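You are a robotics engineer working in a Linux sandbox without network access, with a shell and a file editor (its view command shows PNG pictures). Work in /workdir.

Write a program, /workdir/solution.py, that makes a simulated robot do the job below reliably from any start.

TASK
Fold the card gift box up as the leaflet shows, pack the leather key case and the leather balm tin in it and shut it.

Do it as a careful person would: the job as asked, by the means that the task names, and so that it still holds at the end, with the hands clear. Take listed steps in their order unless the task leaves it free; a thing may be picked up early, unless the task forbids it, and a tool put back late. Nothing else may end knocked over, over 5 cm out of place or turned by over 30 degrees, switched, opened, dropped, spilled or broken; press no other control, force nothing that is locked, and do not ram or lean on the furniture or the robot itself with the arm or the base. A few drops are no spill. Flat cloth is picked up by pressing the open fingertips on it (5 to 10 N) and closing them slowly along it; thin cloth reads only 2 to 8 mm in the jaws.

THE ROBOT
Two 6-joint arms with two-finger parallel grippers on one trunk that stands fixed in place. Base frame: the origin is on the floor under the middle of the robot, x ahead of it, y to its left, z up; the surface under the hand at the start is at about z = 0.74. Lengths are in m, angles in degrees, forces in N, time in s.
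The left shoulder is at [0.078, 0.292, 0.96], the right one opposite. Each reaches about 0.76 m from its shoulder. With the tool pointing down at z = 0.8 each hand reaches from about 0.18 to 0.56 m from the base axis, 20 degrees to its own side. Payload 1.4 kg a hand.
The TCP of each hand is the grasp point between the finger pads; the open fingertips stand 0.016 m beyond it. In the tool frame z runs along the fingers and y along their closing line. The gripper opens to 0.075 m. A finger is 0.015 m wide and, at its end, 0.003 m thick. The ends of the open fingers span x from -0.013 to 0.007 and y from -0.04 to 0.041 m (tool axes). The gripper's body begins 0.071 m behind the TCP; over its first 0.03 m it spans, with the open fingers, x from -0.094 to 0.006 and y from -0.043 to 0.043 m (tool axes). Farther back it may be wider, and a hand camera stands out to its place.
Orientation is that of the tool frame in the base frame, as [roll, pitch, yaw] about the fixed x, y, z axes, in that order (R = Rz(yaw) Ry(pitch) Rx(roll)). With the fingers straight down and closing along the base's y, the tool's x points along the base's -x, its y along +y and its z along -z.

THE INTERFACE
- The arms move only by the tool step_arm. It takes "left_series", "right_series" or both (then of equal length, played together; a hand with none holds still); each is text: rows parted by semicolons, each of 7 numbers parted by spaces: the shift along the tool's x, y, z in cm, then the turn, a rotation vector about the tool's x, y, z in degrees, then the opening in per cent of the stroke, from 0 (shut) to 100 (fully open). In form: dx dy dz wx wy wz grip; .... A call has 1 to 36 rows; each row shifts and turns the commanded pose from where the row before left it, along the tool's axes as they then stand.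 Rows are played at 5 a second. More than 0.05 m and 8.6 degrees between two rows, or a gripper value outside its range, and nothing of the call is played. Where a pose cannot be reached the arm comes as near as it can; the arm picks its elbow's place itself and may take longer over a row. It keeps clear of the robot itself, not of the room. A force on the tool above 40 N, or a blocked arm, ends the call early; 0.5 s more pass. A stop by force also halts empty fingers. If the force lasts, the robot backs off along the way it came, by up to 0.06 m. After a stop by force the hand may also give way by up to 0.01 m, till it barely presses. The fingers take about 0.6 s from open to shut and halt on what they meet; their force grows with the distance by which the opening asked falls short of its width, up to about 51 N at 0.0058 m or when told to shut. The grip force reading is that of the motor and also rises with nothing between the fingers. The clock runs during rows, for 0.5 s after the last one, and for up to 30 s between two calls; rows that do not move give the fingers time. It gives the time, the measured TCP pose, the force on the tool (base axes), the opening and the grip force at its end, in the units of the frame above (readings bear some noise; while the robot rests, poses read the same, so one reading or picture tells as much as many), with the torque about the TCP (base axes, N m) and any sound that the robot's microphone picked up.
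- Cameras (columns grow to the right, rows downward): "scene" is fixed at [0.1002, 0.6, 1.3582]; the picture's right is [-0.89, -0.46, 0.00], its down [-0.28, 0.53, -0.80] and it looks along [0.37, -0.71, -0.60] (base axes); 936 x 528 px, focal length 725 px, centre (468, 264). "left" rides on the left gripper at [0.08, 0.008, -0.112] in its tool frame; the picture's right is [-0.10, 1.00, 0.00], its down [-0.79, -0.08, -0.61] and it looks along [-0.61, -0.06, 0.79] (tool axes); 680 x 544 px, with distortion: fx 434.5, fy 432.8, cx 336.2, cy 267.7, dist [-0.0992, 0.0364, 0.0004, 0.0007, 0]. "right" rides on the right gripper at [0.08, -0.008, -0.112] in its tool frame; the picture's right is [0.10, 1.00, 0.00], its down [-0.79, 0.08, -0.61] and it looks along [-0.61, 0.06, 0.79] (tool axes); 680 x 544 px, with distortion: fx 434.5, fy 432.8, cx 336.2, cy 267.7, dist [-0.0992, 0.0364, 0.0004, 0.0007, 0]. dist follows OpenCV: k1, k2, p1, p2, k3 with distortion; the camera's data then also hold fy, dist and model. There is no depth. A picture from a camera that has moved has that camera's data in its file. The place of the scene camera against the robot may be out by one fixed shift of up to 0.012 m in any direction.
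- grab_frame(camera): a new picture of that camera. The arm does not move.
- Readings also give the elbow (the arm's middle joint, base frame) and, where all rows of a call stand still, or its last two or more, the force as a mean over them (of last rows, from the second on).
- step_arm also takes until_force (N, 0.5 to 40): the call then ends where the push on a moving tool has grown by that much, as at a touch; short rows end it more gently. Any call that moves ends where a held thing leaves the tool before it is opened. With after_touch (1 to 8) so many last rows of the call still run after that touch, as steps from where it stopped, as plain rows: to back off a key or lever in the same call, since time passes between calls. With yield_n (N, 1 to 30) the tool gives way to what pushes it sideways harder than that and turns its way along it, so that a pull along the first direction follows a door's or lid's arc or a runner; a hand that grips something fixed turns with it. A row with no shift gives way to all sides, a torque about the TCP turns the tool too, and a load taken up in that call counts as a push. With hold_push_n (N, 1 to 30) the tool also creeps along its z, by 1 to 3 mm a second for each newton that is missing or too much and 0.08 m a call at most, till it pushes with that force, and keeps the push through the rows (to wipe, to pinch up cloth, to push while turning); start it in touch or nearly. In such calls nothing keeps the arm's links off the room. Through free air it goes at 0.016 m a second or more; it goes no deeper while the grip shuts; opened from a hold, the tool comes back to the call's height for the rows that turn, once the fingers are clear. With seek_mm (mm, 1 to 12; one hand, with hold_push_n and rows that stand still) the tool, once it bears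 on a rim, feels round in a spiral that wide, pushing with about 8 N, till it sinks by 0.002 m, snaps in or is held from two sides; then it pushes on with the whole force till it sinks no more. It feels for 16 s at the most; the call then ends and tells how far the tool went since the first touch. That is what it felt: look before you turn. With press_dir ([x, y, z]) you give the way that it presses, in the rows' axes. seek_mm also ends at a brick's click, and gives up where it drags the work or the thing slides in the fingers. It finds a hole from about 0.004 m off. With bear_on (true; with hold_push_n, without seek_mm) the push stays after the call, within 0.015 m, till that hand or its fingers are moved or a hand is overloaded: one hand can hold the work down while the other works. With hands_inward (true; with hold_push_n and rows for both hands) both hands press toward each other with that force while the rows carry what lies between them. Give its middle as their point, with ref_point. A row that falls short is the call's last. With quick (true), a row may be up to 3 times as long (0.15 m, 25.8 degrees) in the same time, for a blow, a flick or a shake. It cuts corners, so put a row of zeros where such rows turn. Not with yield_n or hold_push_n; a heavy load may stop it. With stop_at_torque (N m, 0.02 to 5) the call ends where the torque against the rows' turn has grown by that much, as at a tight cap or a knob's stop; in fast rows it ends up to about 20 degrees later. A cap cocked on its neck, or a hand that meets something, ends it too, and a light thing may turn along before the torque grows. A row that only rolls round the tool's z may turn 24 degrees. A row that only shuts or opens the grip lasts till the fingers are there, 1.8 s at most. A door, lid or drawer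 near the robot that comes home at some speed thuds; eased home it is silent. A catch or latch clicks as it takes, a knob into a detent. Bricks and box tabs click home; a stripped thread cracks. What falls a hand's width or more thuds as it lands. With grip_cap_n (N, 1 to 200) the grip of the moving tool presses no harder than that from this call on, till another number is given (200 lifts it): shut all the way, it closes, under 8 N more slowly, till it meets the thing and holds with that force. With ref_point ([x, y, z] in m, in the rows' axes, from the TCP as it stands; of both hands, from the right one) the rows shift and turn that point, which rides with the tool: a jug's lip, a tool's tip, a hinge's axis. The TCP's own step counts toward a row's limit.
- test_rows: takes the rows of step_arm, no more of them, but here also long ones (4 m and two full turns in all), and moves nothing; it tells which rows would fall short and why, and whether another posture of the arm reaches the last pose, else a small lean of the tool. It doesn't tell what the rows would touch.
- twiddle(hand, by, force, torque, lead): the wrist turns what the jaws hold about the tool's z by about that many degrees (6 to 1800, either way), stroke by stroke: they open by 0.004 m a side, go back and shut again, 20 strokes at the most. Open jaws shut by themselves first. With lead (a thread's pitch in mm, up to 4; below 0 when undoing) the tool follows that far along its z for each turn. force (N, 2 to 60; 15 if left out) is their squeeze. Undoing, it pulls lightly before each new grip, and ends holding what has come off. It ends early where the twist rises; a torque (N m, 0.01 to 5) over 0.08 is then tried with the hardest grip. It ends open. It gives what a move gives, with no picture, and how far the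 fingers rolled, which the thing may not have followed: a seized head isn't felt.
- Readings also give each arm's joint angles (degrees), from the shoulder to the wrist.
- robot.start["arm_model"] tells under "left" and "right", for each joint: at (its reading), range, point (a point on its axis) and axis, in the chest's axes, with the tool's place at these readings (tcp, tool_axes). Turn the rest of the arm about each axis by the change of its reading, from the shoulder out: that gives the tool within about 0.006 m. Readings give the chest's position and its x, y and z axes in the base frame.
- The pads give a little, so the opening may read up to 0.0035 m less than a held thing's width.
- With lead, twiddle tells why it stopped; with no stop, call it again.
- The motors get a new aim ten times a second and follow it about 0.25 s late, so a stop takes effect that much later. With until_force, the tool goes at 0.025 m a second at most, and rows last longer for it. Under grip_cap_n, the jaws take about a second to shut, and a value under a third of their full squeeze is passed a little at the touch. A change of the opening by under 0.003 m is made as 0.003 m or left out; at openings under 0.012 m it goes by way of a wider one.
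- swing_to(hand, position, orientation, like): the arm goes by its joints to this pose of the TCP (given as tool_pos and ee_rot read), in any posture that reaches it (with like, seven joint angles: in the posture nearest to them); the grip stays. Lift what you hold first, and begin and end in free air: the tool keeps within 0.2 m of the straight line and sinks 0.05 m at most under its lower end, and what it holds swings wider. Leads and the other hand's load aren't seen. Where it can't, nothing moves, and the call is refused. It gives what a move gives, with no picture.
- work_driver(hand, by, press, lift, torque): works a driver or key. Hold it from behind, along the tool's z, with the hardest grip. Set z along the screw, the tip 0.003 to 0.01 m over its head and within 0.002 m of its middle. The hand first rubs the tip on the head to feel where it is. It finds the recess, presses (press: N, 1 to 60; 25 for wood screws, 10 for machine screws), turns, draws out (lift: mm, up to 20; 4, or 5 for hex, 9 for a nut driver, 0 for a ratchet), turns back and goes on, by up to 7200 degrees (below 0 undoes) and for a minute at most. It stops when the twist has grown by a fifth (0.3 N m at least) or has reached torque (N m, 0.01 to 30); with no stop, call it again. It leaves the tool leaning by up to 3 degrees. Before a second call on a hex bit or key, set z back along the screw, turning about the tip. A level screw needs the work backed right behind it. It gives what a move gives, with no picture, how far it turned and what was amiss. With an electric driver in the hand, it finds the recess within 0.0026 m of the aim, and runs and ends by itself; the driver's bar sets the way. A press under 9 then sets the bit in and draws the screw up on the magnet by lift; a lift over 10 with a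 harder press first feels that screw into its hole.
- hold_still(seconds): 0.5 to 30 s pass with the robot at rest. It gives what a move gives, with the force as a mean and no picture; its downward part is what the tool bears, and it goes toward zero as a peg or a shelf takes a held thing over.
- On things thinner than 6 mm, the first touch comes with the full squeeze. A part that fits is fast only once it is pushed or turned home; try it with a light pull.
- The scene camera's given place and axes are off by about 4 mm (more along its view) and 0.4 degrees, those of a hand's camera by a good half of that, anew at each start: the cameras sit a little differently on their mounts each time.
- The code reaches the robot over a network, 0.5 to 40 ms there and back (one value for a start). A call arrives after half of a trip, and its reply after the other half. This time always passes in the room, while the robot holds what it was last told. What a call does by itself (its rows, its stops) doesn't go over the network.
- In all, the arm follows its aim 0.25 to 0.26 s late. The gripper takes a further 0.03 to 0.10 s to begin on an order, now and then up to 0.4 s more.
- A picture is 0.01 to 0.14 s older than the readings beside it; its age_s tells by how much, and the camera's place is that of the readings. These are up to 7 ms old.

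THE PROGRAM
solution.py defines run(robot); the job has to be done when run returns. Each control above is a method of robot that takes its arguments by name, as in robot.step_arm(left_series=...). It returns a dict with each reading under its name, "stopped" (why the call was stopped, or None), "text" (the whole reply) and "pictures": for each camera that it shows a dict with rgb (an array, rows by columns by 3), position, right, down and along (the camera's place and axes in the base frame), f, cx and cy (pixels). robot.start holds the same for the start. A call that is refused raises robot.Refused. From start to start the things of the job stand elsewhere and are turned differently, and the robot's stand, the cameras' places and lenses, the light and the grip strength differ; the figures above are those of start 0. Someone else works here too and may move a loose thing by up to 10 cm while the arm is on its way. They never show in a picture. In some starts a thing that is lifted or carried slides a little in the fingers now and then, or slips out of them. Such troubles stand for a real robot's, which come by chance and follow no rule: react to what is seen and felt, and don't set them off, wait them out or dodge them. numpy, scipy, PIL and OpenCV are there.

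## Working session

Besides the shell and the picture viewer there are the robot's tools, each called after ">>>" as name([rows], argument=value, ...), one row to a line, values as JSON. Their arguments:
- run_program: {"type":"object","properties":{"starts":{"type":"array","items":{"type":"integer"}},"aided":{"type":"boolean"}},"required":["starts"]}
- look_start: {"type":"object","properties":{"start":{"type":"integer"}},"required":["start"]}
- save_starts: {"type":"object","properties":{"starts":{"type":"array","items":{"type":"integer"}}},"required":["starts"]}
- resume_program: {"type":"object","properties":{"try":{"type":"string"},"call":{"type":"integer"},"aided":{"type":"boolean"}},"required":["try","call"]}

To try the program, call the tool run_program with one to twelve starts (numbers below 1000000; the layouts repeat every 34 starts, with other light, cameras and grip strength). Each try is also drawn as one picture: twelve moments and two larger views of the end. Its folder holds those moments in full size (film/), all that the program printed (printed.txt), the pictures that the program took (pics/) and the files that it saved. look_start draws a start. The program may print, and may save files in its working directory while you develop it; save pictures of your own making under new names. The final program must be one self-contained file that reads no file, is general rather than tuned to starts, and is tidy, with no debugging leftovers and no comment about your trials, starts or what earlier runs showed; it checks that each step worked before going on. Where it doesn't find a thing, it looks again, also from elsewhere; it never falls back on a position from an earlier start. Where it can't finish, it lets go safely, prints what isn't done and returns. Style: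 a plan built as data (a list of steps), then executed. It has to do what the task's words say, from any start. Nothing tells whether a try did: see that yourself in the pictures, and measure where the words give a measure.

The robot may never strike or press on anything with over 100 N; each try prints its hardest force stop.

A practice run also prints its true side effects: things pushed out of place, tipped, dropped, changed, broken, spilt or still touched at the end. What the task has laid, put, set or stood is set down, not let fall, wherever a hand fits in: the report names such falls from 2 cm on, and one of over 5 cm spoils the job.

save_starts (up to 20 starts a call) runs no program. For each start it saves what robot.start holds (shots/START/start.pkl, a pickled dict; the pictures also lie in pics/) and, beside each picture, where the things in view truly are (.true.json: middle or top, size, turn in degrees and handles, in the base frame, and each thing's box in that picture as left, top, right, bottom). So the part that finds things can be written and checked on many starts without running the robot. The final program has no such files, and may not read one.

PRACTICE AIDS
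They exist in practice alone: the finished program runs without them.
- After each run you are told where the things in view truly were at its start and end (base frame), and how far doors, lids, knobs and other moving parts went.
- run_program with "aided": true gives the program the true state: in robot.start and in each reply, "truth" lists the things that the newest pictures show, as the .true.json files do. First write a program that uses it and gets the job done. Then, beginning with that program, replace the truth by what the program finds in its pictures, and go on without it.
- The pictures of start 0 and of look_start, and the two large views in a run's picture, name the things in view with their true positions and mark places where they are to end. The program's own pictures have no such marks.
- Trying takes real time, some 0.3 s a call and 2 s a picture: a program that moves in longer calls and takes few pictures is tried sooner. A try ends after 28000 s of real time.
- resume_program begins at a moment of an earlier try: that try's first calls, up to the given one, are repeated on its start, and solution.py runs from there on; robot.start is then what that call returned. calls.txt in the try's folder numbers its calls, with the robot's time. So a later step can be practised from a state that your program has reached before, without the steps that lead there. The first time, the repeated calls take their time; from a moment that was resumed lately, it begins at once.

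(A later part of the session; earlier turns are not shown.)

```bash
cd /workdir; cat runs/046_start9/log.txt | cut -c1-175
```

```text
STEP find the blank, the leaflet and the things call 0 t=0 01:10:55
  9 calibrated 6 miss 0.99 444 -56 149 table [276 604 676 -60 -2] line 400 gauge [-4 2] 0.3 lens [0. 0. 0.] [0. 0. 0.]
  44 calibrated 22 miss 1.21 440 -57 148 table [272 604 672 -60 -2] line 400 gauge [-8 1] 0.2 lens [ 1.1 -1.2 -0.1] [ 0.2  0.6 -2.3]
STEP put the balm tin aside call 44 t=75 01:14:02
  46 find balm tin 0.80 [432 254] 0 err [-2 4] 0 z750
   chose put_aside:21 L ((180, 0, 0), 0) room 79
  47 take:2 L[170 -259 38] a[0 -1 1] F[0 0 2] g74.9/0 | 440 -57 148  
  48 take:4 L[171 -259 4] a[-2 -1 -1] F[1 -1 -1] g74.9/0 | 440 -57 148  
  49 take:6 L[173 -258 2] a[-3 -2 1] F[2 1 0] g51.1/25 | 440 -57 148  
  50 put_aside:28 L[314 -313 4] a[-1 -2 0] F[-1 0 3] g51.1/24 | 440 -57 148  
  51 put_aside:29 L[312 -314 55] a[0 -1 -2] F[1 0 -3] g74.9/0 | 440 -57 148  
  53 find balm tin 0.79 [340 374] 0 err [-4 7] 0 z750
STEP put the key case aside call 53 t=97 01:14:49
  55 find key case 0.71 [554 216] 159 err [-4 6] -0 z750
   chose put_aside:21 L ((-15, 0, -10), 180) room 18
  56 take:2 L[50 -291 39] a[-4 0 6] F[0 0 -1] g74.9/0 | 440 -57 148  
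  60 take:4 L[46 -291 8] a[0 -1 1] F[-4 -1 0] g74.9/0 | 440 -57 148  
  61 take:6 L[45 -292 8] a[1 0 2] F[1 0 1] g49.5/24 | 440 -57 148  
  62 put_aside:28 L[226 -367 8] a[-3 -3 1] F[-3 -2 1] g49.1/22 | 440 -57 148  
  63 put_aside:29 L[223 -371 63] a[0 0 -3] F[-7 -4 0] g74.9/0 | 440 -57 148  
  65 find key case 0.70 [446 374] 5 err [-3 8] 0 z750
STEP fold one side up call 65 t=117 01:15:35
   chose grip:2 R (180, 10, -25) room 16
  68 look R m0.00 s7324 sh0.99 440 -58 148 s+=1 | err [-1 1] -0.0 s+=-0 m0.00 
   chose grip:2 R (180, 10, -25) room 16
  69 prise:13 R[111 29 5] a[0 -3 1] F[-1 0 1] g74.9/0 | 440 -57 148  
  73 prise:16 R[114 31 -1] a[-4 -5 2] F[0 1 26] g74.9/0 | 440 -57 148  
  74 prise:18 R[108 31 -2] a[-6 -5 3] F[3 0 25] g65.1/13 | 437 -56 148  
  75 prise:25 R[106 30 6] a[-3 -4 2] F[4 1 26] g64.4/8 | 438 -56 148 s+=16 
  76 prise:25 R[102 30 11] a[-1 -4 2] F[4 0 25] g62.8/9 | 438 -56 148 s+=29 
  77 prise:25 R[100 30 15] a[-2 -4 4] F[4 0 24] g57.7/8 | 438 -56 148 s+=40 
  78 prise:25 R[103 30 16] a[-7 -5 6] F[4 -1 23] g47.6/6 | 439 -57 149 s+=44 
  80 prise:31 R[123 39 3] a[-5 -14 -1] F[1 -2 16] g65.5/0 | 439 -57 149 s+=12 
  81 stand_up:9 R[101 38 41] a[2 -8 -15] F[2 1 12] g3.9/51 | 456 -67 146 s+=74 
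  82 overbend:7 R[66 37 18] a[3 1 3] F[8 8 7] g4.7/3 | 463 -61 146 s+=138 fe+=-4 be+=-4 
  84 overbend:12 R[88 30 68] a[1 1 -2] F[-1 0 -2] g44.9/0 | 442 -53 149 s+=81 fe+=-1 be+=-1 
  86 look R m0.00 s6298 sh0.91 441 -54 149 s+=83 | err [0 1] 0.0 s+=81 m0.00 
STEP fold the other side up call 86 t=163 01:17:37
  88 take_wall:2 L[89 1 30] a[-1 1 0] F[2 0 1] g2.0/47 | 441 -52 148 s+=86 
  89 carry_box:7 L[89 4 30] a[0 0 0] F[-4 1 0] g2.0/47 | 403 -18 150  
  90 let_go:1 L[91 3 76] a[2 0 -2] F[-3 1 -3] g44.5/0 | 403 -18 150 s+=81 
   chose grip:2 R (0, 10, 0) room 27
  93 look R m0.00 s6682 sh0.83 402 -20 150 s-=0 | err [-1 2] -0.3 s-=0 m0.00 
   chose grip:2 R (0, 10, 0) room 27
  94 prise:13 R[-112 5 5] a[0 -2 2] F[0 -1 0] g74.9/0 | 403 -18 150  
  97 prise:16 R[-110 6 -5] a[-3 -3 5] F[1 2 24] g74.9/0 | 403 -18 150  
  98 prise:18 R[-103 5 -4] a[-2 -2 5] F[-3 -1 23] g60.5/13 | 405 -19 150  
  99 prise:25 R[-100 6 2] a[-6 -3 6] F[-4 -2 24] g59.7/11 | 405 -19 150 s-=14 
  100 prise:25 R[-98 6 6] a[-7 -3 7] F[-4 0 24] g58.1/10 | 405 -19 150 s-=25 
  101 prise:25 R[-96 7 10] a[-7 -4 8] F[-2 1 23] g54.6/8 | 405 -19 150 s-=36 
  102 prise:25 R[-98 6 12] a[-4 -3 10] F[-5 -1 22] g46.4/13 | 403 -18 150 s-=41 
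  104 prise:31 R[-118 6 1] a[-2 -3 2] F[2 4 14] g65.5/0 | 403 -18 150 s-=11 
  105 stand_up:9 R[-96 6 40] a[5 -3 -14] F[-4 -1 8] g4.3/38 | 399 -16 150 s-=76 
  106 overbend:7 R[-55 6 23] a[2 -2 -3] F[-1 -1 7] g5.9/2 | 402 -16 151 s-=138 fe-=-4 be-=-4 
  108 overbend:12 R[-91 4 65] a[-1 1 1] F[5 6 -2] g44.9/0 | 404 -15 150 s-=81 fe-=-1 be-=-1 
  110 look R m0.00 s6110 sh0.70 401 -15 149 s-=81 | err [2 2] -0.8 s-=81 m0.00 
STEP turn the front ears in call 110 t=227 01:20:34
  112 take_wall:2 L[88 -2 27] a[0 2 3] F[0 0 0] g2.0/51 | 401 -15 149 s+=86 
  113 carry_box:7 L[89 -1 27] a[-2 2 3] F[-2 3 -1] g2.0/51 | 398 75 177  
  114 let_go:1 L[90 2 77] a[-1 -2 -2] F[2 -2 -2] g44.5/0 | 398 76 177 s+=81 
  116 look L m0.00 s8251 sh0.62 397 76 177 s+=83 s-=84 | err [1 -1] -0.1 s+=81 s-=81 m0.00 
   chose turn_ears:8 L (180, -10, 0) room 24
   chose turn_ears:8 L (0, 0, 0) room 38
   chose pin:2 R ((0, 180), -58, 24) room 13
  117 pin:5 R[2 181 11] a[-1 -2 0] F[-5 -1 0] g0.0/40 | 398 76 177  
  120 pin:7 R[2 181 2] a[-1 -2 1] F[-2 0 17] g0.0/39 | 398 76 177  
  121 turn_ear:2 L[103 -104 76] a[-3 0 -1] F[0 2 3] g35.5/0 | 398 75 177  
  124 turn_ear:4 L[97 -105 28] a[-1 1 2] F[0 0 2] g2.0/51 | 398 75 177 ba=-2 li=2 s+=85 fe+=-10 tilt1
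  125 turn_ear:9 L[72 -28 32] a[0 0 0] F[-2 2 -1] g2.0/51 | 398 75 177 ba=0 fe+=152 tilt1
  127 turn_ear:14 L[54 -63 80] a[-1 -1 -2] F[0 -2 -4] g30.0/0 | 398 75 177 s+=81 fe+=89 
  128 turn_ear:2 L[-100 -103 73] a[0 0 1] F[-5 3 2] g36.3/0 | 398 75 177  
  132 turn_ear:4 L[-94 -102 28] a[-1 -1 2] F[-1 0 1] g2.0/51 | 398 75 177 s-=85 fe-=-10 
  133 turn_ear:9 L[-68 -37 33] a[-11 10 -1] F[-4 -1 0] g2.3/51 | 391 75 179 li=0 s-=83 fe-=141 tilt1
  135 turn_ear:14 L[-63 -62 80] a[1 0 -1] F[11 -5 -2] g30.0/0 | 391 75 179 s-=81 fe-=83 
  136 unpin:1 R[-15 203 72] a[1 1 0] F[-3 -2 -2] g0.0/39 | 391 75 179  
  139 look L m0.00 s7668 sh0.71 387 75 179 fe+=83 fe-=81 | err [4 0] -0.3 fe+=89 fe-=83 m0.00 
STEP turn the back ears in call 139 t=314 01:24:11
  140 take_wall:2 L[89 -4 29] a[1 3 1] F[0 1 0] g2.0/51 | 387 74 179 s+=86 
  141 carry_box:7 L[89 -2 29] a[-2 4 1] F[3 -7 1] g2.0/51 | 399 -73 183  
  142 let_go:1 L[93 -1 78] a[-1 1 -3] F[0 -1 -1] g44.9/0 | 400 -74 183 s+=81 
  145 look R m0.00 s6585 sh0.81 400 -76 183 s+=83 s-=84 | err [0 1] 0.1 s+=81 s-=81 m0.00 
   chose turn_ears:8 R (180, 0, 0) room 13
   chose turn_ears:8 R (0, 0, 0) room 28
   chose pin:2 L ((0, -150), 115, 36) room 13
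  146 pin:5 L[0 -149 13] a[0 0 0] F[3 -3 2] g0.0/36 | 400 -74 183  
  147 pin:7 L[5 -150 0] a[-5 2 4] F[-1 -2 20] g0.0/36 | 400 -74 183  
  148 turn_ear:2 R[102 105 75] a[-3 0 0] F[0 -1 3] g35.9/0 | 400 -74 183  
  152 turn_ear:4 R[95 105 28] a[0 -1 2] F[0 0 0] g2.0/52 | 399 -75 183 fr=-3 s+=85 be+=-10 tilt1
  153 turn_ear:9 R[69 22 32] a[2 7 0] F[-3 -3 -2] g2.0/51 | 399 -75 183 be+=156 
  155 turn_ear:14 R[52 62 79] a[0 1 0] F[0 0 -5] g30.0/0 | 399 -75 183 s+=81 be+=91 
  156 turn_ear:2 R[-102 103 74] a[0 1 1] F[-4 -2 2] g35.9/0 | 399 -75 183  
  158 turn_ear:4 R[-97 103 28] a[-1 0 2] F[1 0 0] g2.0/51 | 399 -75 183 fr=-1 s-=85 be-=-10 
  159 turn_ear:9 R[-70 26 32] a[-7 1 0] F[-3 -1 0] g2.3/51 | 397 -74 182 be-=149 
  161 turn_ear:14 R[-57 60 78] a[-1 1 1] F[3 0 -1] g30.0/0 | 397 -74 182 s-=82 be-=88 
  162 unpin:1 L[20 -189 65] a[-2 0 0] F[-3 2 -2] g0.0/36 | 397 -74 182  
  165 look R m0.00 s6865 sh0.83 394 -75 182 be+=93 be-=89 | err [2 1] -0.2 be+=91 be-=88 m0.00 
STEP raise the front wall call 165 t=397 01:27:12
  167 look R m0.00 s5183 sh0.67 394 -75 182  | err [2 0] -0.2  m0.00 
   chose raise_front:8 L (180, 0, 50) room 18
   chose raise_front:10 R (180, 0, 25) room 13
  168 take_wall:2 R[-89 24 25] a[-4 1 5] F[5 2 0] g2.0/51 | 391 -74 182 s-=84 
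  169 carry_box:7 R[-89 25 26] a[-4 -1 4] F[8 4 1] g2.0/51 | 402 -31 180  
  170 raise_front:16 R[-86 26 79] a[-1 0 1] F[0 0 -1] g2.0/52 L[-48 -185 9] a[1 -1 0] F[-4 -1 -3] g0.0/36 | 407 -28 180 s-=70 tilt15
  174 raise_front:19 L[-45 -164 -1] a[-2 3 2] F[-3 1 -1] g0.0/36 | 408 -28 180  tilt15
  175 raise_front:20 R[-89 27 22] a[-3 -1 8] F[-5 -1 13] g2.0/51 | 402 -29 180 fr=7 to=4 in=3 s-=84 
  176 raise_front:24 L[-51 -105 76] a[-1 0 0] F[-1 -2 -1] g44.9/0 | 402 -29 180 fr=75 to=7 in=6 fe-=87 
  178 raise_front:29 L[-50 -212 84] a[-1 -1 -1] F[2 1 -1] g45.2/0 | 402 -29 180 fr=40 to=1 in=1 fe-=83 
  179 let_go:1 R[-94 24 75] a[-2 1 -1] F[1 -1 -3] g45.6/0 | 402 -29 180 s-=82 
  182 look L m0.00 s6467 sh0.79 400 -28 180 fr=41 | err [2 -2] 0.4 fr=40 m0.00 
STEP roll the front wall in and lock it call 182 t=438 01:28:39
   chose lock_front:6 L (180, 10, 0) room 67
  183 lock_front:8 L[4 -180 81] a[-1 0 -1] F[0 -1 2] g74.9/0 | 402 -29 180  
   chose pin:2 R ((0, 44), 269, 48) room 3
  184 pin:5 R[0 42 14] a[2 1 0] F[7 2 2] g0.0/39 | 402 -29 180  
  187 pin:7 R[0 45 -2] a[2 -3 7] F[2 0 24] g0.0/39 | 402 -29 180  
  188 roll_over:7 L[3 -84 82] a[-1 -2 -2] F[3 -3 1] g44.5/0 | 402 -29 180 fr=90 to=5 in=4 fe-=90 
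  190 roll_over:11 L[3 -50 50] a[-1 -4 -36] F[5 -6 17] g34.7/8 | 402 -29 180 fr=92 to=31 in=66 fe+=102 fe-=102 
  191 roll_over:15 L[3 -61 49] a[-1 -3 -43] F[2 -2 18] g12.9/9 | 402 -29 180 in=96 s+=84 fe+=92 s-=84 fe-=92 
  192 roll_over:16 L[3 -63 48] a[-1 -3 -43] F[3 -2 18] g10.5/24 | 402 -29 180 in=103 
   STOP 194 stopped in row 9 (left hand): the arm was blocked; the commanded pose is now the measured one
  194 roll_over:20 L[4 -63 51] a[0 -1 0] F[-1 -1 6] g9.0/25 | 402 -30 180 fr=90 in=110 
PRINT Trying to roll the front wall in and lock it: the robot stopped early (stopped in row 9 (left hand): the arm was blocked; the commanded pose is now the measured one)
  195 withdraw:10 L[18 -65 119] a[-1 0 13] F[2 -1 -2] g33.9/0 | 401 -30 180 fr=53 to=27 in=64 s+=81 fe+=87 s-=82 fe-=83 
  197 withdraw:10 R[-1 160 106] a[-4 -4 4] F[1 -1 -2] g0.0/39 | 401 -30 179  
  200 look L m0.02 s3299 sh0.49 402 -1 180 fr=84 to=-0 in=-0 | err [0 -29] 0.1 fr=53 to=27 in=64 m0.00 
  202 look L m0.00 s4356 sh0.77 399 -27 180 fr=52 to=69 in=3 | err [3 -3] 0.1 fr=53 to=27 in=64 m0.00 
   chose lock_front:6 L (180, 10, 0) room 67
  203 lock_front:8 L[9 -182 67] a[-6 1 13] F[-2 0 2] g74.5/0 | 401 -30 180  
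   chose pin:2 R ((0, 44), 269, 48) room 3
  204 pin:5 R[7 50 6] a[-4 -7 7] F[-5 1 0] g0.0/39 | 402 -28 179  
  207 pin:7 R[3 45 -1] a[0 -2 6] F[1 0 24] g0.0/40 | 402 -28 179  
  208 roll_over:7 L[11 -39 67] a[-7 -17 -10] F[4 -2 12] g44.5/0 | 402 -28 179 fr=77 to=34 in=77 s+=87 fe+=112 s-=86 fe-=107 
  209 roll_over:11 L[9 -30 50] a[-5 -23 -36] F[6 -2 22] g34.3/0 | 402 -28 180 fr=84 s+=92 fe+=120 s-=83 fe-=89 
  210 roll_over:15 L[10 -39 48] a[-6 -25 -43] F[3 2 22] g11.3/0 | 402 -28 180 fr=86 
  211 roll_over:16 L[10 -43 47] a[-6 -22 -42] F[3 0 22] g0.0/3 | 402 -28 180  
PRINT Trying to roll the front wall in and lock it: the inner wall is not between the fingers
  212 withdraw:10 L[27 -52 118] a[-4 1 12] F[0 0 -3] g0.0/3 | 402 -28 180 fr=53 to=27 in=64 s+=81 fe+=89 fe-=83 
  214 withdraw:10 R[9 161 99] a[-5 -2 5] F[2 -1 -2] g0.0/39 | 402 -28 180  
GAVE UP roll the front wall in and lock it
```

```bash
cd /workdir; grep -l click runs/0[23]*/log.txt runs/0[23]*/printed.txt 2>/dev/null | head; for r in 029 030 031 032 033 034 035; do echo $r $(ls -d runs/$r*) $(head -1 runs/$r*/calls.txt | cut -c1-80); done; d=$(ls -d runs/029*); awk '/^def experiment/,0' $d/solution.py | head -70; tail -25 $d/log.txt | cut -c1-200
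```

```text
runs/034_start9/log.txt
runs/035_start9/log.txt
029 runs/029_start9 1 2.0 s step_arm
030 runs/030_start9 1 2.0 s step_arm
031 runs/031_start9 1 2.0 s step_arm
032 runs/032_start9 1 2.0 s step_arm
033 runs/033_start9 1 2.0 s step_arm
034 runs/034_start9 1 2.0 s step_arm
035 runs/035_start9 1 2.0 s step_arm
def experiment(robot):
    j=begin(robot,'023_start9',139);L,R=j.left,j.right
    j.rig.play(Way(L).to(push=0*Z,rows=2).by(70*Z));j.park(L)
    goal=box_at(405,-30,180);g=lambda place,h:by_faces(Box(place).crease('side-'),h,j.box.angles['side-'],30)
    h=j.choose(R,[(hd,d,0) for d in(0,12,-12,24) for hd in(0,180)],lambda h:[g(j.box.place,h),g(goal,h),pose(50*Z)@g(goal,h)],[rolling(Box(goal),(180,0,50),75,10)[0]])
    T=g(j.box.place,h);j.rig.play(j.travel(R,T@shift(z=-40),50).to(T,step=14).to(gap=0,rows=4));j.carry_box(R,goal)
    how=j.choose(L,[(hd,d,50) for d in(0,10,20,-10) for hd in(180,0)],lambda how:[rolling(j.box,how,f,0)[0] for f in(0,40,75)])
    T=rolling(j.box,how,0,0)[0];out=-j.box.place[:3,1]
    j.rig.play(Way(R).by(50*Z,push=0*Z,step=15),j.travel(L,pose(25*out+8*Z)@T,0));j.rig.settle(L);note('lifted',L,R);j.view(L)
    j.rig.play(Way(L).to(pose(20*out)@T,push=-1*Z,rows=2).to(T,step=8).wait(1));note('under',L,R)
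    j.rig.play(Way(R).by(-50*Z,step=12).to(push=-14*Z,rows=3).wait(1));note('down',L,R)
    for a0,a1 in((8,25),(25,50),(50,75)):
        w=Way(L)
        for a in steps(a0,a1,6): w.add(*rolling(j.box,how,a,10))
        j.rig.play(w.wait(1));note('raise',L,R)
    j.rig.rest(3)
    w=Way(L)
    for a in steps(75,40,8): w.add(rolling(j.box,how,a,0,(75-a)*.5)[0],push=0*Z)
    j.rig.play(w);note('released',L,R)
    j.rig.play(Way(R).to(gap=40,push=0*Z,rows=3).to(R.aim.pose@shift(z=-60)).wait(1,STROKE))
    j.look(R,{'front':15})
    save('front raised')
    pin(j,R,(0,44),(90,42),26)
    how=j.choose(L,[(hd,d,0) for d in(10,0,20,-10) for hd in(180,0)],lambda how:[rolling(j.box,how,*a)[0] for a in((40,0),(90,0),(90,60),(90,120),(90,180))],[R.pose])
    f0=j.box.angles['front'];j.how=how
    j.rig.play(Way(L).to(*rolling(j.box,how,f0,0,18)[:2]).to(rolling(j.box,how,f0,0)[0],step=8));w=Way(L)
    for a in steps(f0,90,7): w.add(*rolling(j.box,how,a,5))
    j.rig.play(w.wait(1));note('pushed',L,R);o=5
    for o1 in(30,60,90,120,150,165,180):
        w=Way(L)
        for a in steps(o,o1,7): w.add(*rolling(j.box,how,90,a))
        j.rig.play(w.wait(1));note('roll%d'%o1,L);o=o1
    j.rig.play(Way(L).to(gap=0,rows=5));note('squeezed',L,R);save('squeezed')
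    j.rig.play(Way(L).to(push=0*Z,rows=2).to(gap=40,rows=3).by(80*Z),Way(R).wait(5).to(push=0*Z,rows=3).to(R.aim.pose@shift(z=-80)));note('free',L,R)
    j.look(L,{'front':5,'top':5,'inner':5});save('front')
  150 raise l tip[ -50.5 -160.5   34.7] aim[ -51.5 -162.    34.1] F[-2.7 -1.4 -2.6] g16.4 r tip[-86.5   0.6  19.5] aim[-91.5  -2.1  29.9] F[ 1.2  0.6 13. ] g2.0 | 402.6 -31.6 179.7 fr=23 to=10 in=8 s+
  151 raise l tip[ -51.4 -142.7   58.9] aim[ -51.6 -143.3   59.1] F[-1.  -2.4 -2. ] g43.7 r tip[-86.5   0.6  19.5] aim[-91.5  -2.1  29.9] F[ 1.4  1.9 11.9] g2.0 | 402.6 -31.6 179.7 fr=49 to=8 in=7 s+=
  152 raise l tip[ -50.7 -106.7   76.3] aim[ -52.  -107.5   76.7] F[ 7.2 -4.  -1.4] g43.7 r tip[-86.7   0.6  19.5] aim[-91.7  -2.1  29.9] F[ 1.6  1.5 13.2] g2.0 | 402.4 -31.6 179.7 fr=74 to=7 in=6 s+=
  154 released l tip[ -50.4 -165.    34.6] aim[ -51.7 -163.9   36. ] F[1.  0.3 2. ] g43.7 r tip[-86.7   0.6  19.4] aim[-91.7  -2.1  29.9] F[ 0.9  0.7 13. ] g2.0 | 402.4 -31.6 179.7 fr=39 to=1 in=1 s+=
  156 look r 0.51 401.2 -32.2 180.0  | true 402.4 -31.6 179.7 fr=39
SAVED front raised 156 t=366
  158 holding r tip[ 8.9 47.1 -3.1] aim[-0.  44.   4.8] F[ 1.4  0.4 26. ] g0.0 | 402.4 -31.6 179.7 fr=39 to=1 in=1 s+=84 fe+=88 be+=89 s-=87 fe-=86 be-=82 
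   chose l [180  10   0] room 67 apart 30
  160 pushed l tip[  1.8 -83.3  81.2] aim[  0.  -84.9  79.9] F[ 2.9 -1.9  2.2] g45.2 r tip[ 9.  47.3 -3.4] aim[-0.  44.   4.8] F[-0.2  1.5 26. ] g0.0 | 402.4 -31.6 179.7 fr=90 to=5 in=4 s+=84 fe+=90 b
  161 roll30 l tip[  2.3 -67.2  74.6] aim[ -0.  -69.   75.5] F[ 1.5 -4.5  2.1] g45.2 | 402.4 -31.6 179.7 fr=91 to=18 in=13 s+=84 fe+=91 be+=89 s-=86 fe-=91 be-=82 
  162 roll60 l tip[  2. -53.  61.] aim[ -0.2 -55.9  62. ] F[ 1.  -2.1  4.9] g45.2 | 402.4 -31.8 179.9 fr=91 to=44 in=13 s+=84 fe+=94 be+=89 s-=86 fe-=92 be-=82 
  163 roll90 l tip[  2.2 -52.8  45.9] aim[ -0.2 -50.2  49.3] F[ 1.4 -2.3  5.8] g40.2 | 402.4 -31.8 179.9 fr=91 to=74 in=12 s+=87 fe+=97 be+=89 s-=87 fe-=96 be-=82 
  164 roll120 l tip[  2.3 -53.3  35.2] aim[ -0.2 -50.7  36.4] F[ 1.8 -1.9  4.7] g37.1 | 402.4 -31.8 179.9 fr=91 to=95 in=18 s+=90 fe+=94 be+=89 s-=90 fe-=93 be-=82 
   STOP 165 stopped in row 6 (left hand): the held thing left the tool; the commanded pose is now the measured one
   TEXT 165 stopped in row 6 (left hand): the held thing left the tool; the commanded pose is now the measured one
  165 roll150 l tip[  1.2 -56.9  32.2] aim[  1.9 -56.3  32.1] F[-0.2 -0.6  0.7] g25.7 | 402.2 -31.8 180.0 fr=90 to=98 in=40 s+=91 fe+=92 be+=89 s-=90 fe-=92 be-=82 
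   STOP 166 stopped in row 4 (left hand): the held thing left the tool; the commanded pose is now the measured one
   TEXT 166 stopped in row 4 (left hand): the held thing left the tool; the commanded pose is now the measured one
  166 roll165 l tip[  1.2 -60.6  29.1] aim[  1.3 -60.6  28.9] F[0.6 0.3 1.2] g18.7 | 402.4 -31.8 179.9 fr=90 to=98 in=58 s+=91 fe+=91 be+=89 s-=90 fe-=91 be-=82 
  167 roll180 l tip[  1.7 -62.4  27.6] aim[  0.2 -64.   19.9] F[-1.1  2.2  7.1] g16.4 | 402.6 -32.4 179.7 fr=89 to=96 in=64 s+=90 fe+=90 be+=89 s-=90 fe-=90 be-=82 
  168 squeezed l tip[  1.7 -62.5  27.6] aim[  0.2 -64.   19.9] F[-0.9  1.4  7.4] g16.4 r tip[ 1.5 41.   5.6] aim[ 1.  41.4  5.8] F[0.1 0.3 0.1] g0.0 | 402.6 -32.4 179.7 fr=89 to=96 in=64 s+=90 fe+=90 
SAVED squeezed 168 t=394
  169 free l tip[  0.6 -57.1  98.5] aim[ -0.  -57.3  99.9] F[ 0.8 -1.6 -1.5] g40.6 r tip[ 3.1 99.9 66.3] aim[  0.9 102.   65. ] F[ 0.5 -1.7 -3.9] g0.0 | 402.4 -25.6 179.7 fr=52 to=56 in=34 s+=86 fe+=8
  170 look l 0.20 398.0 -38.7 180.1 fr=39 to=1 in=1 | true 402.4 -25.6 179.7 fr=52 to=56 in=34
SAVED front 170 t=397
```

```bash
cd /workdir; for s in 24 26; do echo == $s; sed -n '/STEP fold one/,$p' runs/046_start$s/log.txt | cut -c1-150; done; echo == 0;  sed -n '/STEP roll/,/PRINT/p' runs/046_start0/log.txt | cut -c1-150
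```

```text
== 24
STEP fold one side up call 63 t=112 01:15:43
  66 look R m0.00 s9680 sh0.99 501 -185 204  | err [1 1] -0.0  m0.00 
   chose drag:3 R ((0, 0), -165, 0) room 46
  67 drag:7 R[32 -7 29] a[1 3 3] F[1 1 -3] g74.4/0 | 452 -190 206  
  69 look R m0.00 s7299 sh0.98 451 -190 206  | err [1 0] -0.2  m0.00 
  71 look R m0.00 s9590 sh0.98 451 -190 206  | err [1 0] -0.1  m0.00 
   chose drag:3 R ((0, 0), -164, 0) room 76
  72 drag:7 R[24 -2 31] a[1 -1 1] F[-3 0 -3] g74.4/0 | 444 -192 206  
  74 look R m0.00 s7265 sh0.98 443 -192 206  | err [1 0] 0.1  m0.00 
   chose grip:2 R (0, 10, -25) room 12
  76 look R m0.00 s7198 sh0.83 444 -193 206 s-=1 | err [0 1] -0.1 s-=0 m0.00 
   chose grip:2 R (0, 0, 0) room 15
  77 prise:13 R[-112 4 5] a[1 -3 1] F[-2 0 1] g74.4/0 | 444 -192 206  
  81 prise:16 R[-107 -1 -4] a[-5 2 4] F[0 0 25] g73.9/0 | 444 -192 206  
  82 prise:18 R[-102 -1 -3] a[-2 2 3] F[-1 0 23] g62.9/15 | 446 -191 206  
  83 prise:25 R[-99 -1 3] a[-6 2 4] F[-5 -1 25] g62.5/11 | 446 -191 206 s-=16 
  84 prise:25 R[-95 -2 7] a[-7 3 5] F[-3 -1 26] g60.3/8 | 446 -191 206 s-=28 
   STOP 85 stopped in row 3 (right hand): the force on the tool passed its limit at 40 N (the readings are from after the stop); the commanded pose is
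  85 prise:25 R[-104 -1 17] a[0 1 0] F[1 1 6] g52.6/0 | 445 -192 206 s-=14 
PRINT Trying to fold one side up: the robot stopped early (stopped in row 3 (right hand): the force on the tool passed its limit at 40 N (the readings
  86 withdraw:10 L[-91 -672 208] a[0 0 0] F[-1 0 0] g75.0/0 | 445 -192 206  
  87 withdraw:10 R[-113 -1 24] a[9 2 -6] F[-2 0 1] g74.8/0 | 445 -192 206  
  90 look L m0.00 s3803 sh0.95 444 -192 206 s+=3 s-=15 | err [0 -1] -0.1 s+=0 s-=14 m0.00 
   chose grip:2 R (0, 0, 0) room 13
  93 look R m0.00 s7386 sh0.83 444 -194 206 s-=15 | err [1 1] 0.0 s-=14 m0.00 
   chose grip:2 R (0, 0, 0) room 16
  94 prise:13 R[-99 2 6] a[-9 -1 0] F[0 0 4] g74.8/0 | 444 -192 206 s-=5 tilt5
  98 prise:16 R[-104 0 -8] a[-4 2 8] F[-2 -1 28] g74.8/0 | 445 -191 206 s-=11 
  99 prise:18 R[-100 0 -4] a[-3 2 4] F[-5 -1 27] g62.7/16 | 445 -191 206  
  100 prise:25 R[-97 0 2] a[-7 2 5] F[-4 0 26] g61.6/9 | 445 -191 206 s-=26 
  101 prise:25 R[-92 -1 5] a[-10 3 8] F[-4 -2 27] g59.8/8 | 445 -191 206 s-=40 
   STOP 102 stopped in row 3 (right hand): the arm was blocked (hand on something outside); the commanded pose is now the measured one
  102 prise:25 R[-106 0 17] a[0 1 0] F[1 0 7] g45.3/10 | 440 -194 207 s-=45 
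PRINT Trying to fold one side up: the robot stopped early (stopped in row 3 (right hand): the arm was blocked (hand on something outside); the command
  103 withdraw:10 L[-99 -666 211] a[0 0 0] F[0 1 0] g75.0/0 | 440 -194 207  
  104 withdraw:10 R[-102 -4 20] a[0 2 2] F[0 0 2] g59.0/0 | 448 -194 207 s-=23 
GAVE UP fold one side up
== 26
STEP fold one side up call 67 t=117 01:15:50
   chose grip:2 R (0, 10, 25) room 20
  70 look R m0.00 s8165 sh0.97 461 -198 348 s+=0 | err [-1 -1] -0.1 s+=-0 m0.00 
   chose grip:2 R (0, 10, 25) room 22
  71 prise:13 R[110 -26 5] a[1 0 2] F[2 2 1] g74.9/0 | 462 -197 348  
  73 prise:16 R[108 -27 -7] a[3 1 8] F[4 2 25] g74.9/0 | 462 -197 348  
  74 prise:18 R[102 -27 -6] a[3 1 7] F[5 2 23] g64.6/14 | 463 -197 348  
  75 prise:25 R[98 -28 0] a[6 1 8] F[5 1 23] g63.8/10 | 463 -197 348 s+=16 
  76 prise:25 R[94 -29 5] a[8 2 9] F[3 0 24] g61.6/9 | 463 -197 348 s+=28 
   STOP 77 stopped in row 3 (right hand): the arm was blocked (hand on something outside); the commanded pose is now the measured one
  77 prise:25 R[104 -29 16] a[0 1 0] F[1 1 2] g48.3/0 | 461 -196 347 s+=15 
PRINT Trying to fold one side up: the robot stopped early (stopped in row 3 (right hand): the arm was blocked (hand on something outside); the command
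  78 withdraw:10 L[-367 580 210] a[0 0 0] F[2 2 1] g74.9/0 | 461 -196 347  
  79 withdraw:10 R[103 -27 14] a[-4 -1 -4] F[0 -1 2] g42.9/0 | 459 -195 347  
  82 look L m0.00 s4832 sh0.99 459 -195 347 s+=15 s-=2 | err [0 -1] 0.1 s+=15 s-=0 m0.00 
   chose grip:2 R (0, 10, 25) room 27
  85 look R m0.00 s8221 sh0.96 457 -195 347 s+=15 | err [-1 -2] 0.0 s+=15 m0.00 
   chose grip:2 R (0, 10, 0) room 13
  86 prise:13 R[100 0 5] a[9 -2 2] F[0 0 3] g74.9/0 | 459 -194 347 ba=2 s+=5 tilt5
  90 prise:16 R[102 -2 -7] a[3 1 8] F[-1 1 26] g74.9/0 | 461 -197 349 ba=0 s+=12 
  91 prise:18 R[98 0 -6] a[2 -1 7] F[4 1 25] g68.8/11 | 462 -198 348  
  92 prise:25 R[93 -1 1] a[5 0 8] F[5 1 25] g66.9/11 | 462 -198 348 s+=30 
  93 prise:25 R[90 -1 5] a[6 1 9] F[4 1 24] g63.5/8 | 462 -198 348 s+=43 
   STOP 94 stopped in row 3 (right hand): the arm was blocked (hand on something outside); the commanded pose is now the measured one
  94 prise:25 R[105 0 18] a[0 1 0] F[0 0 1] g50.2/0 | 454 -196 348 s+=25 
PRINT Trying to fold one side up: the robot stopped early (stopped in row 3 (right hand): the arm was blocked (hand on something outside); the command
  95 withdraw:10 L[-355 582 210] a[0 0 0] F[0 0 0] g74.9/0 | 454 -196 348  
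  96 withdraw:10 R[28 -26 113] a[5 3 6] F[-1 0 -3] g0.0/17 | 454 -196 348  
GAVE UP fold one side up
== 0
STEP roll the front wall in and lock it call 182 t=422 01:29:01
   chose lock_front:6 L (180, 10, 0) room 67
  183 lock_front:8 L[1 -176 80] a[1 -1 0] F[-2 -1 2] g74.6/0 | 405 -28 180  
   chose pin:2 R ((0, 44), -89, 48) room 3
  184 pin:5 R[-1 46 11] a[1 -1 2] F[3 1 2] g0.0/35 | 405 -28 180  
  188 pin:7 R[-19 51 0] a[20 -5 5] F[1 0 23] g0.0/35 | 405 -28 180  
  189 roll_over:7 L[0 -83 81] a[1 -1 -1] F[2 -2 1] g44.6/0 | 405 -28 180 fr=90 to=5 in=4 fe-=90 
  191 roll_over:11 L[1 -48 50] a[0 -2 -36] F[5 -7 17] g36.2/13 | 405 -28 180 fr=92 to=34 in=63 fe+=105 fe-=106 
  192 roll_over:15 L[2 -57 49] a[0 -5 -44] F[1 -2 19] g19.0/36 | 405 -28 180 to=10 in=100 s+=84 fe+=98 s-=84 fe-=98 be-=84 
  193 roll_over:16 L[1 -62 49] a[0 -2 -43] F[0 -1 19] g9.8/24 | 406 -28 180 to=31 in=107 fe+=92 fe-=92 
   STOP 195 stopped in row 9 (left hand): the arm was blocked; the commanded pose is now the measured one
  195 roll_over:20 L[2 -63 50] a[-1 -1 0] F[-1 0 2] g9.0/24 | 405 -28 180 fr=90 in=112 be-=89 
PRINT Trying to roll the front wall in and lock it: the robot stopped early (stopped in row 9 (left hand): the arm was blocked; the commanded pose is 
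```

```bash
cd /workdir; for r in 033 034; do d=$(ls -d runs/$r*); awk '/^def experiment/,0' $d/solution.py | head -40; done; d=runs/034_start9; grep -n "def rolling" -A17 $d/solution.py | cut -d- -f2- | tail -13; cut -c1-190 $d/log.txt | sed -E 's/ (s|fe|be)[+-]=[0-9]+//g' | head -40
```

```text
def experiment(robot):
    j=begin(robot,'030_start9',172);L,R=j.left,j.right;how=j.how
    j.box=j.box.bent({'front':90,'top':69,'inner':111})
    fr=j.box.crease('front')
    def seat(lean,up=22):
        gap=10*cos(lean)+(54-up)*sin(lean)
        return at_crease(fr,how,-lean,1.5-gap/2*cos(lean),up+gap/2*sin(lean))
    j.rig.play(Way(L).to(seat(0),0,0*Z,rows=3).wait(3,14),carry_on=True);note('gap14',L)
    j.rig.play(Way(L).wait(6,0),carry_on=True,grip_cap_n=14);note('cap',L)
    for lean in(12,24,36,45):
        j.rig.play(Way(L).to(seat(lean),0,-10*Z,swivel=4).wait(2),carry_on=True);note('lean%d'%lean,L)
    for f in(18,25,32):
        j.rig.play(Way(L).to(push=-f*Z,rows=3).wait(2),carry_on=True);note('press%d'%f,L,R)
    j.view(R)
    j.rig.play(Way(L).to(push=0*Z,rows=4).wait(3,55).to(L.aim.pose@shift(z=-50)),grip_cap_n=200);note('free',L,R)
    j.rig.play(Way(R).to(push=0*Z,rows=3).to(R.aim.pose@shift(z=-70)));note('free',L,R)
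    j.box=j.box.bent({'front':90,'top':90,'inner':90});j.look(R,{'front':5,'top':5,'inner':5});save('front')
def experiment(robot):
    j=begin(robot,'032_start9',182);L,R=j.left,j.right;how=j.how
    fr=j.box.crease('front')
    j.rig.play(Way(L).wait(4,20),carry_on=True,grip_cap_n=200);note('gap20',L)
    j.rig.play(Way(L).wait(4,40),carry_on=True);note('gap40',L)
    j.rig.play(Way(L).by(70*Z,push=0*Z).wait(2,75));note('up',L);j.view(L);j.view(R)
    T=lambda up:at_crease(fr,(how[0],0,0),0,-4.5,54+up)
    j.rig.play(Way(L).to(T(12),0).wait(3));j.rig.settle(L)
    j.rig.play(Way(L).to(T(0),rows=3))
    for f in(5,10,15,20,26,32):
        j.rig.play(Way(L).to(push=-f*Z,rows=3).wait(2),carry_on=True);note('press%d'%f,L)
    j.view(R)
    j.rig.play(Way(L).to(push=0*Z,rows=4).by(40*Z));note('free',L,R)
    j.rig.play(Way(R).to(push=0*Z,rows=3).to(R.aim.pose@shift(z=-70)));note('free',L,R)
    j.box=j.box.bent({'front':90,'top':90,'inner':90});j.look(R,{'front':5,'top':5,'inner':5});save('front')
    frame = box.crease('front')
    panel = box.bent({'front': front, 'top': over / 2, 'inner': over / 2}).panels()['inner']
    off = off + 18 * sin(max(50 - front - over, 0))
    _, out, up = carry(inv(frame) @ panel, (0, -np.interp(over, (20, 90, 115, 150), (160, 156, 159, 171)), -CARD / 2 - off))
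    lean = np.interp(front + over, (20, 90, 150, 180, 210, 240), (50, 40, 38, 26, 14, 0))
    out, up = out + np.interp(over, (60, 120), (3, 0)), max(up - CARD / 2, -1)
    gap = np.interp(up, (20, 70), (0, 45))
    if over > 60:
        gap = np.clip((np.interp(over, (60, 90), (8, 2)) - out) / cos(lean), 0, 50)
    T = at_crease(frame, how, -lean, out + gap / 2 * cos(lean), up - gap / 2 * sin(lean))
    push = panel[:3, 2] * np.interp(over, (15, 40), (2, 6))
    return T, gap, push * (1, 1, 0) * np.interp(over, (70, 100), (1, 0)) + Z * min(push[2], np.interp(over, (90, 120), (9, -2)))

  183 gap20 l tip[ 57.1 -65.7   6.2] aim[ 55.2 -63.9   8.4] F[-1.3  1.  -0.9] g19.9 | 402.8 -31.4 179.8 fr=90 to=78 in=102 
  184 gap40 l tip[ 57.  -65.3   8.3] aim[ 55.2 -63.9   8.4] F[ 1.7 -1.4 -0.3] g39.8 | 402.8 -31.4 179.8 fr=90 to=78 in=102 
  185 up l tip[ 55.5 -63.8  79.7] aim[ 55.2 -63.9  78.4] F[ 0.5 -0.  -1.3] g74.9 | 402.8 -31.4 179.8 fr=90 to=78 in=102 
   TEXT 193 heard: click, click
  193 press5 l tip[  3.  -62.9  53.2] aim[  0.2 -61.8  55.5] F[ 1.4 -1.3  4.8] g0.0 | 402.8 -31.4 179.8 fr=90 to=81 in=98 
  194 press10 l tip[  3.3 -63.2  52.1] aim[  0.2 -61.8  55.5] F[-1.6  1.   9.4] g0.0 | 402.8 -31.4 179.8 fr=90 to=81 in=98 
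  195 press15 l tip[  3.3 -63.4  51.2] aim[  0.2 -61.8  55.5] F[-3.5  2.5 13.8] g0.0 | 402.8 -31.4 179.8 fr=90 to=81 in=98 
  196 press20 l tip[  3.4 -63.   49.8] aim[  0.  -61.6  55.5] F[-2.8  1.7 18.4] g0.0 | 402.8 -31.2 180.0 fr=90 to=83 in=96 
  197 press26 l tip[  5.  -64.7  46.9] aim[  0.  -61.6  55.5] F[-1.9  2.3 23.2] g0.0 | 402.8 -31.2 180.0 fr=90 to=88 in=91 
  198 press32 l tip[  5.6 -64.9  45. ] aim[  0.  -61.6  55.5] F[-0.1  0.4 28.1] g0.0 | 402.8 -31.2 180.0 fr=90 to=91 in=88 
  200 free l tip[  0.5 -60.9 100.8] aim[  0.  -61.6  95.5] F[-3.2  2.2 -0.2] g0.0 r tip[10.4 47.8 -3.6] aim[ 0.7 44.4  4.8] F[ 1.3  0.8 27.4] g0.0 | 402.8 -31.2 180.0 fr=89 to=91 in=88
  201 free l tip[  0.3 -60.9 100.6] aim[ -0.  -61.6  95.5] F[ 1.4 -1.1 -1.1] g0.0 r tip[ 0.5 89.3 58.4] aim[ 0.5 91.2 56.9] F[-0.2 -1.8 -2.5] g0.0 | 402.6 -31.2 179.9 fr=89 to=91 in=88
  202 look r 0.39 400.9 -29.4 180.8 fr=81 to=82 in=89 | true 402.6 -31.2 179.9 fr=89 to=91 in=88
SAVED front 202 t=444
```

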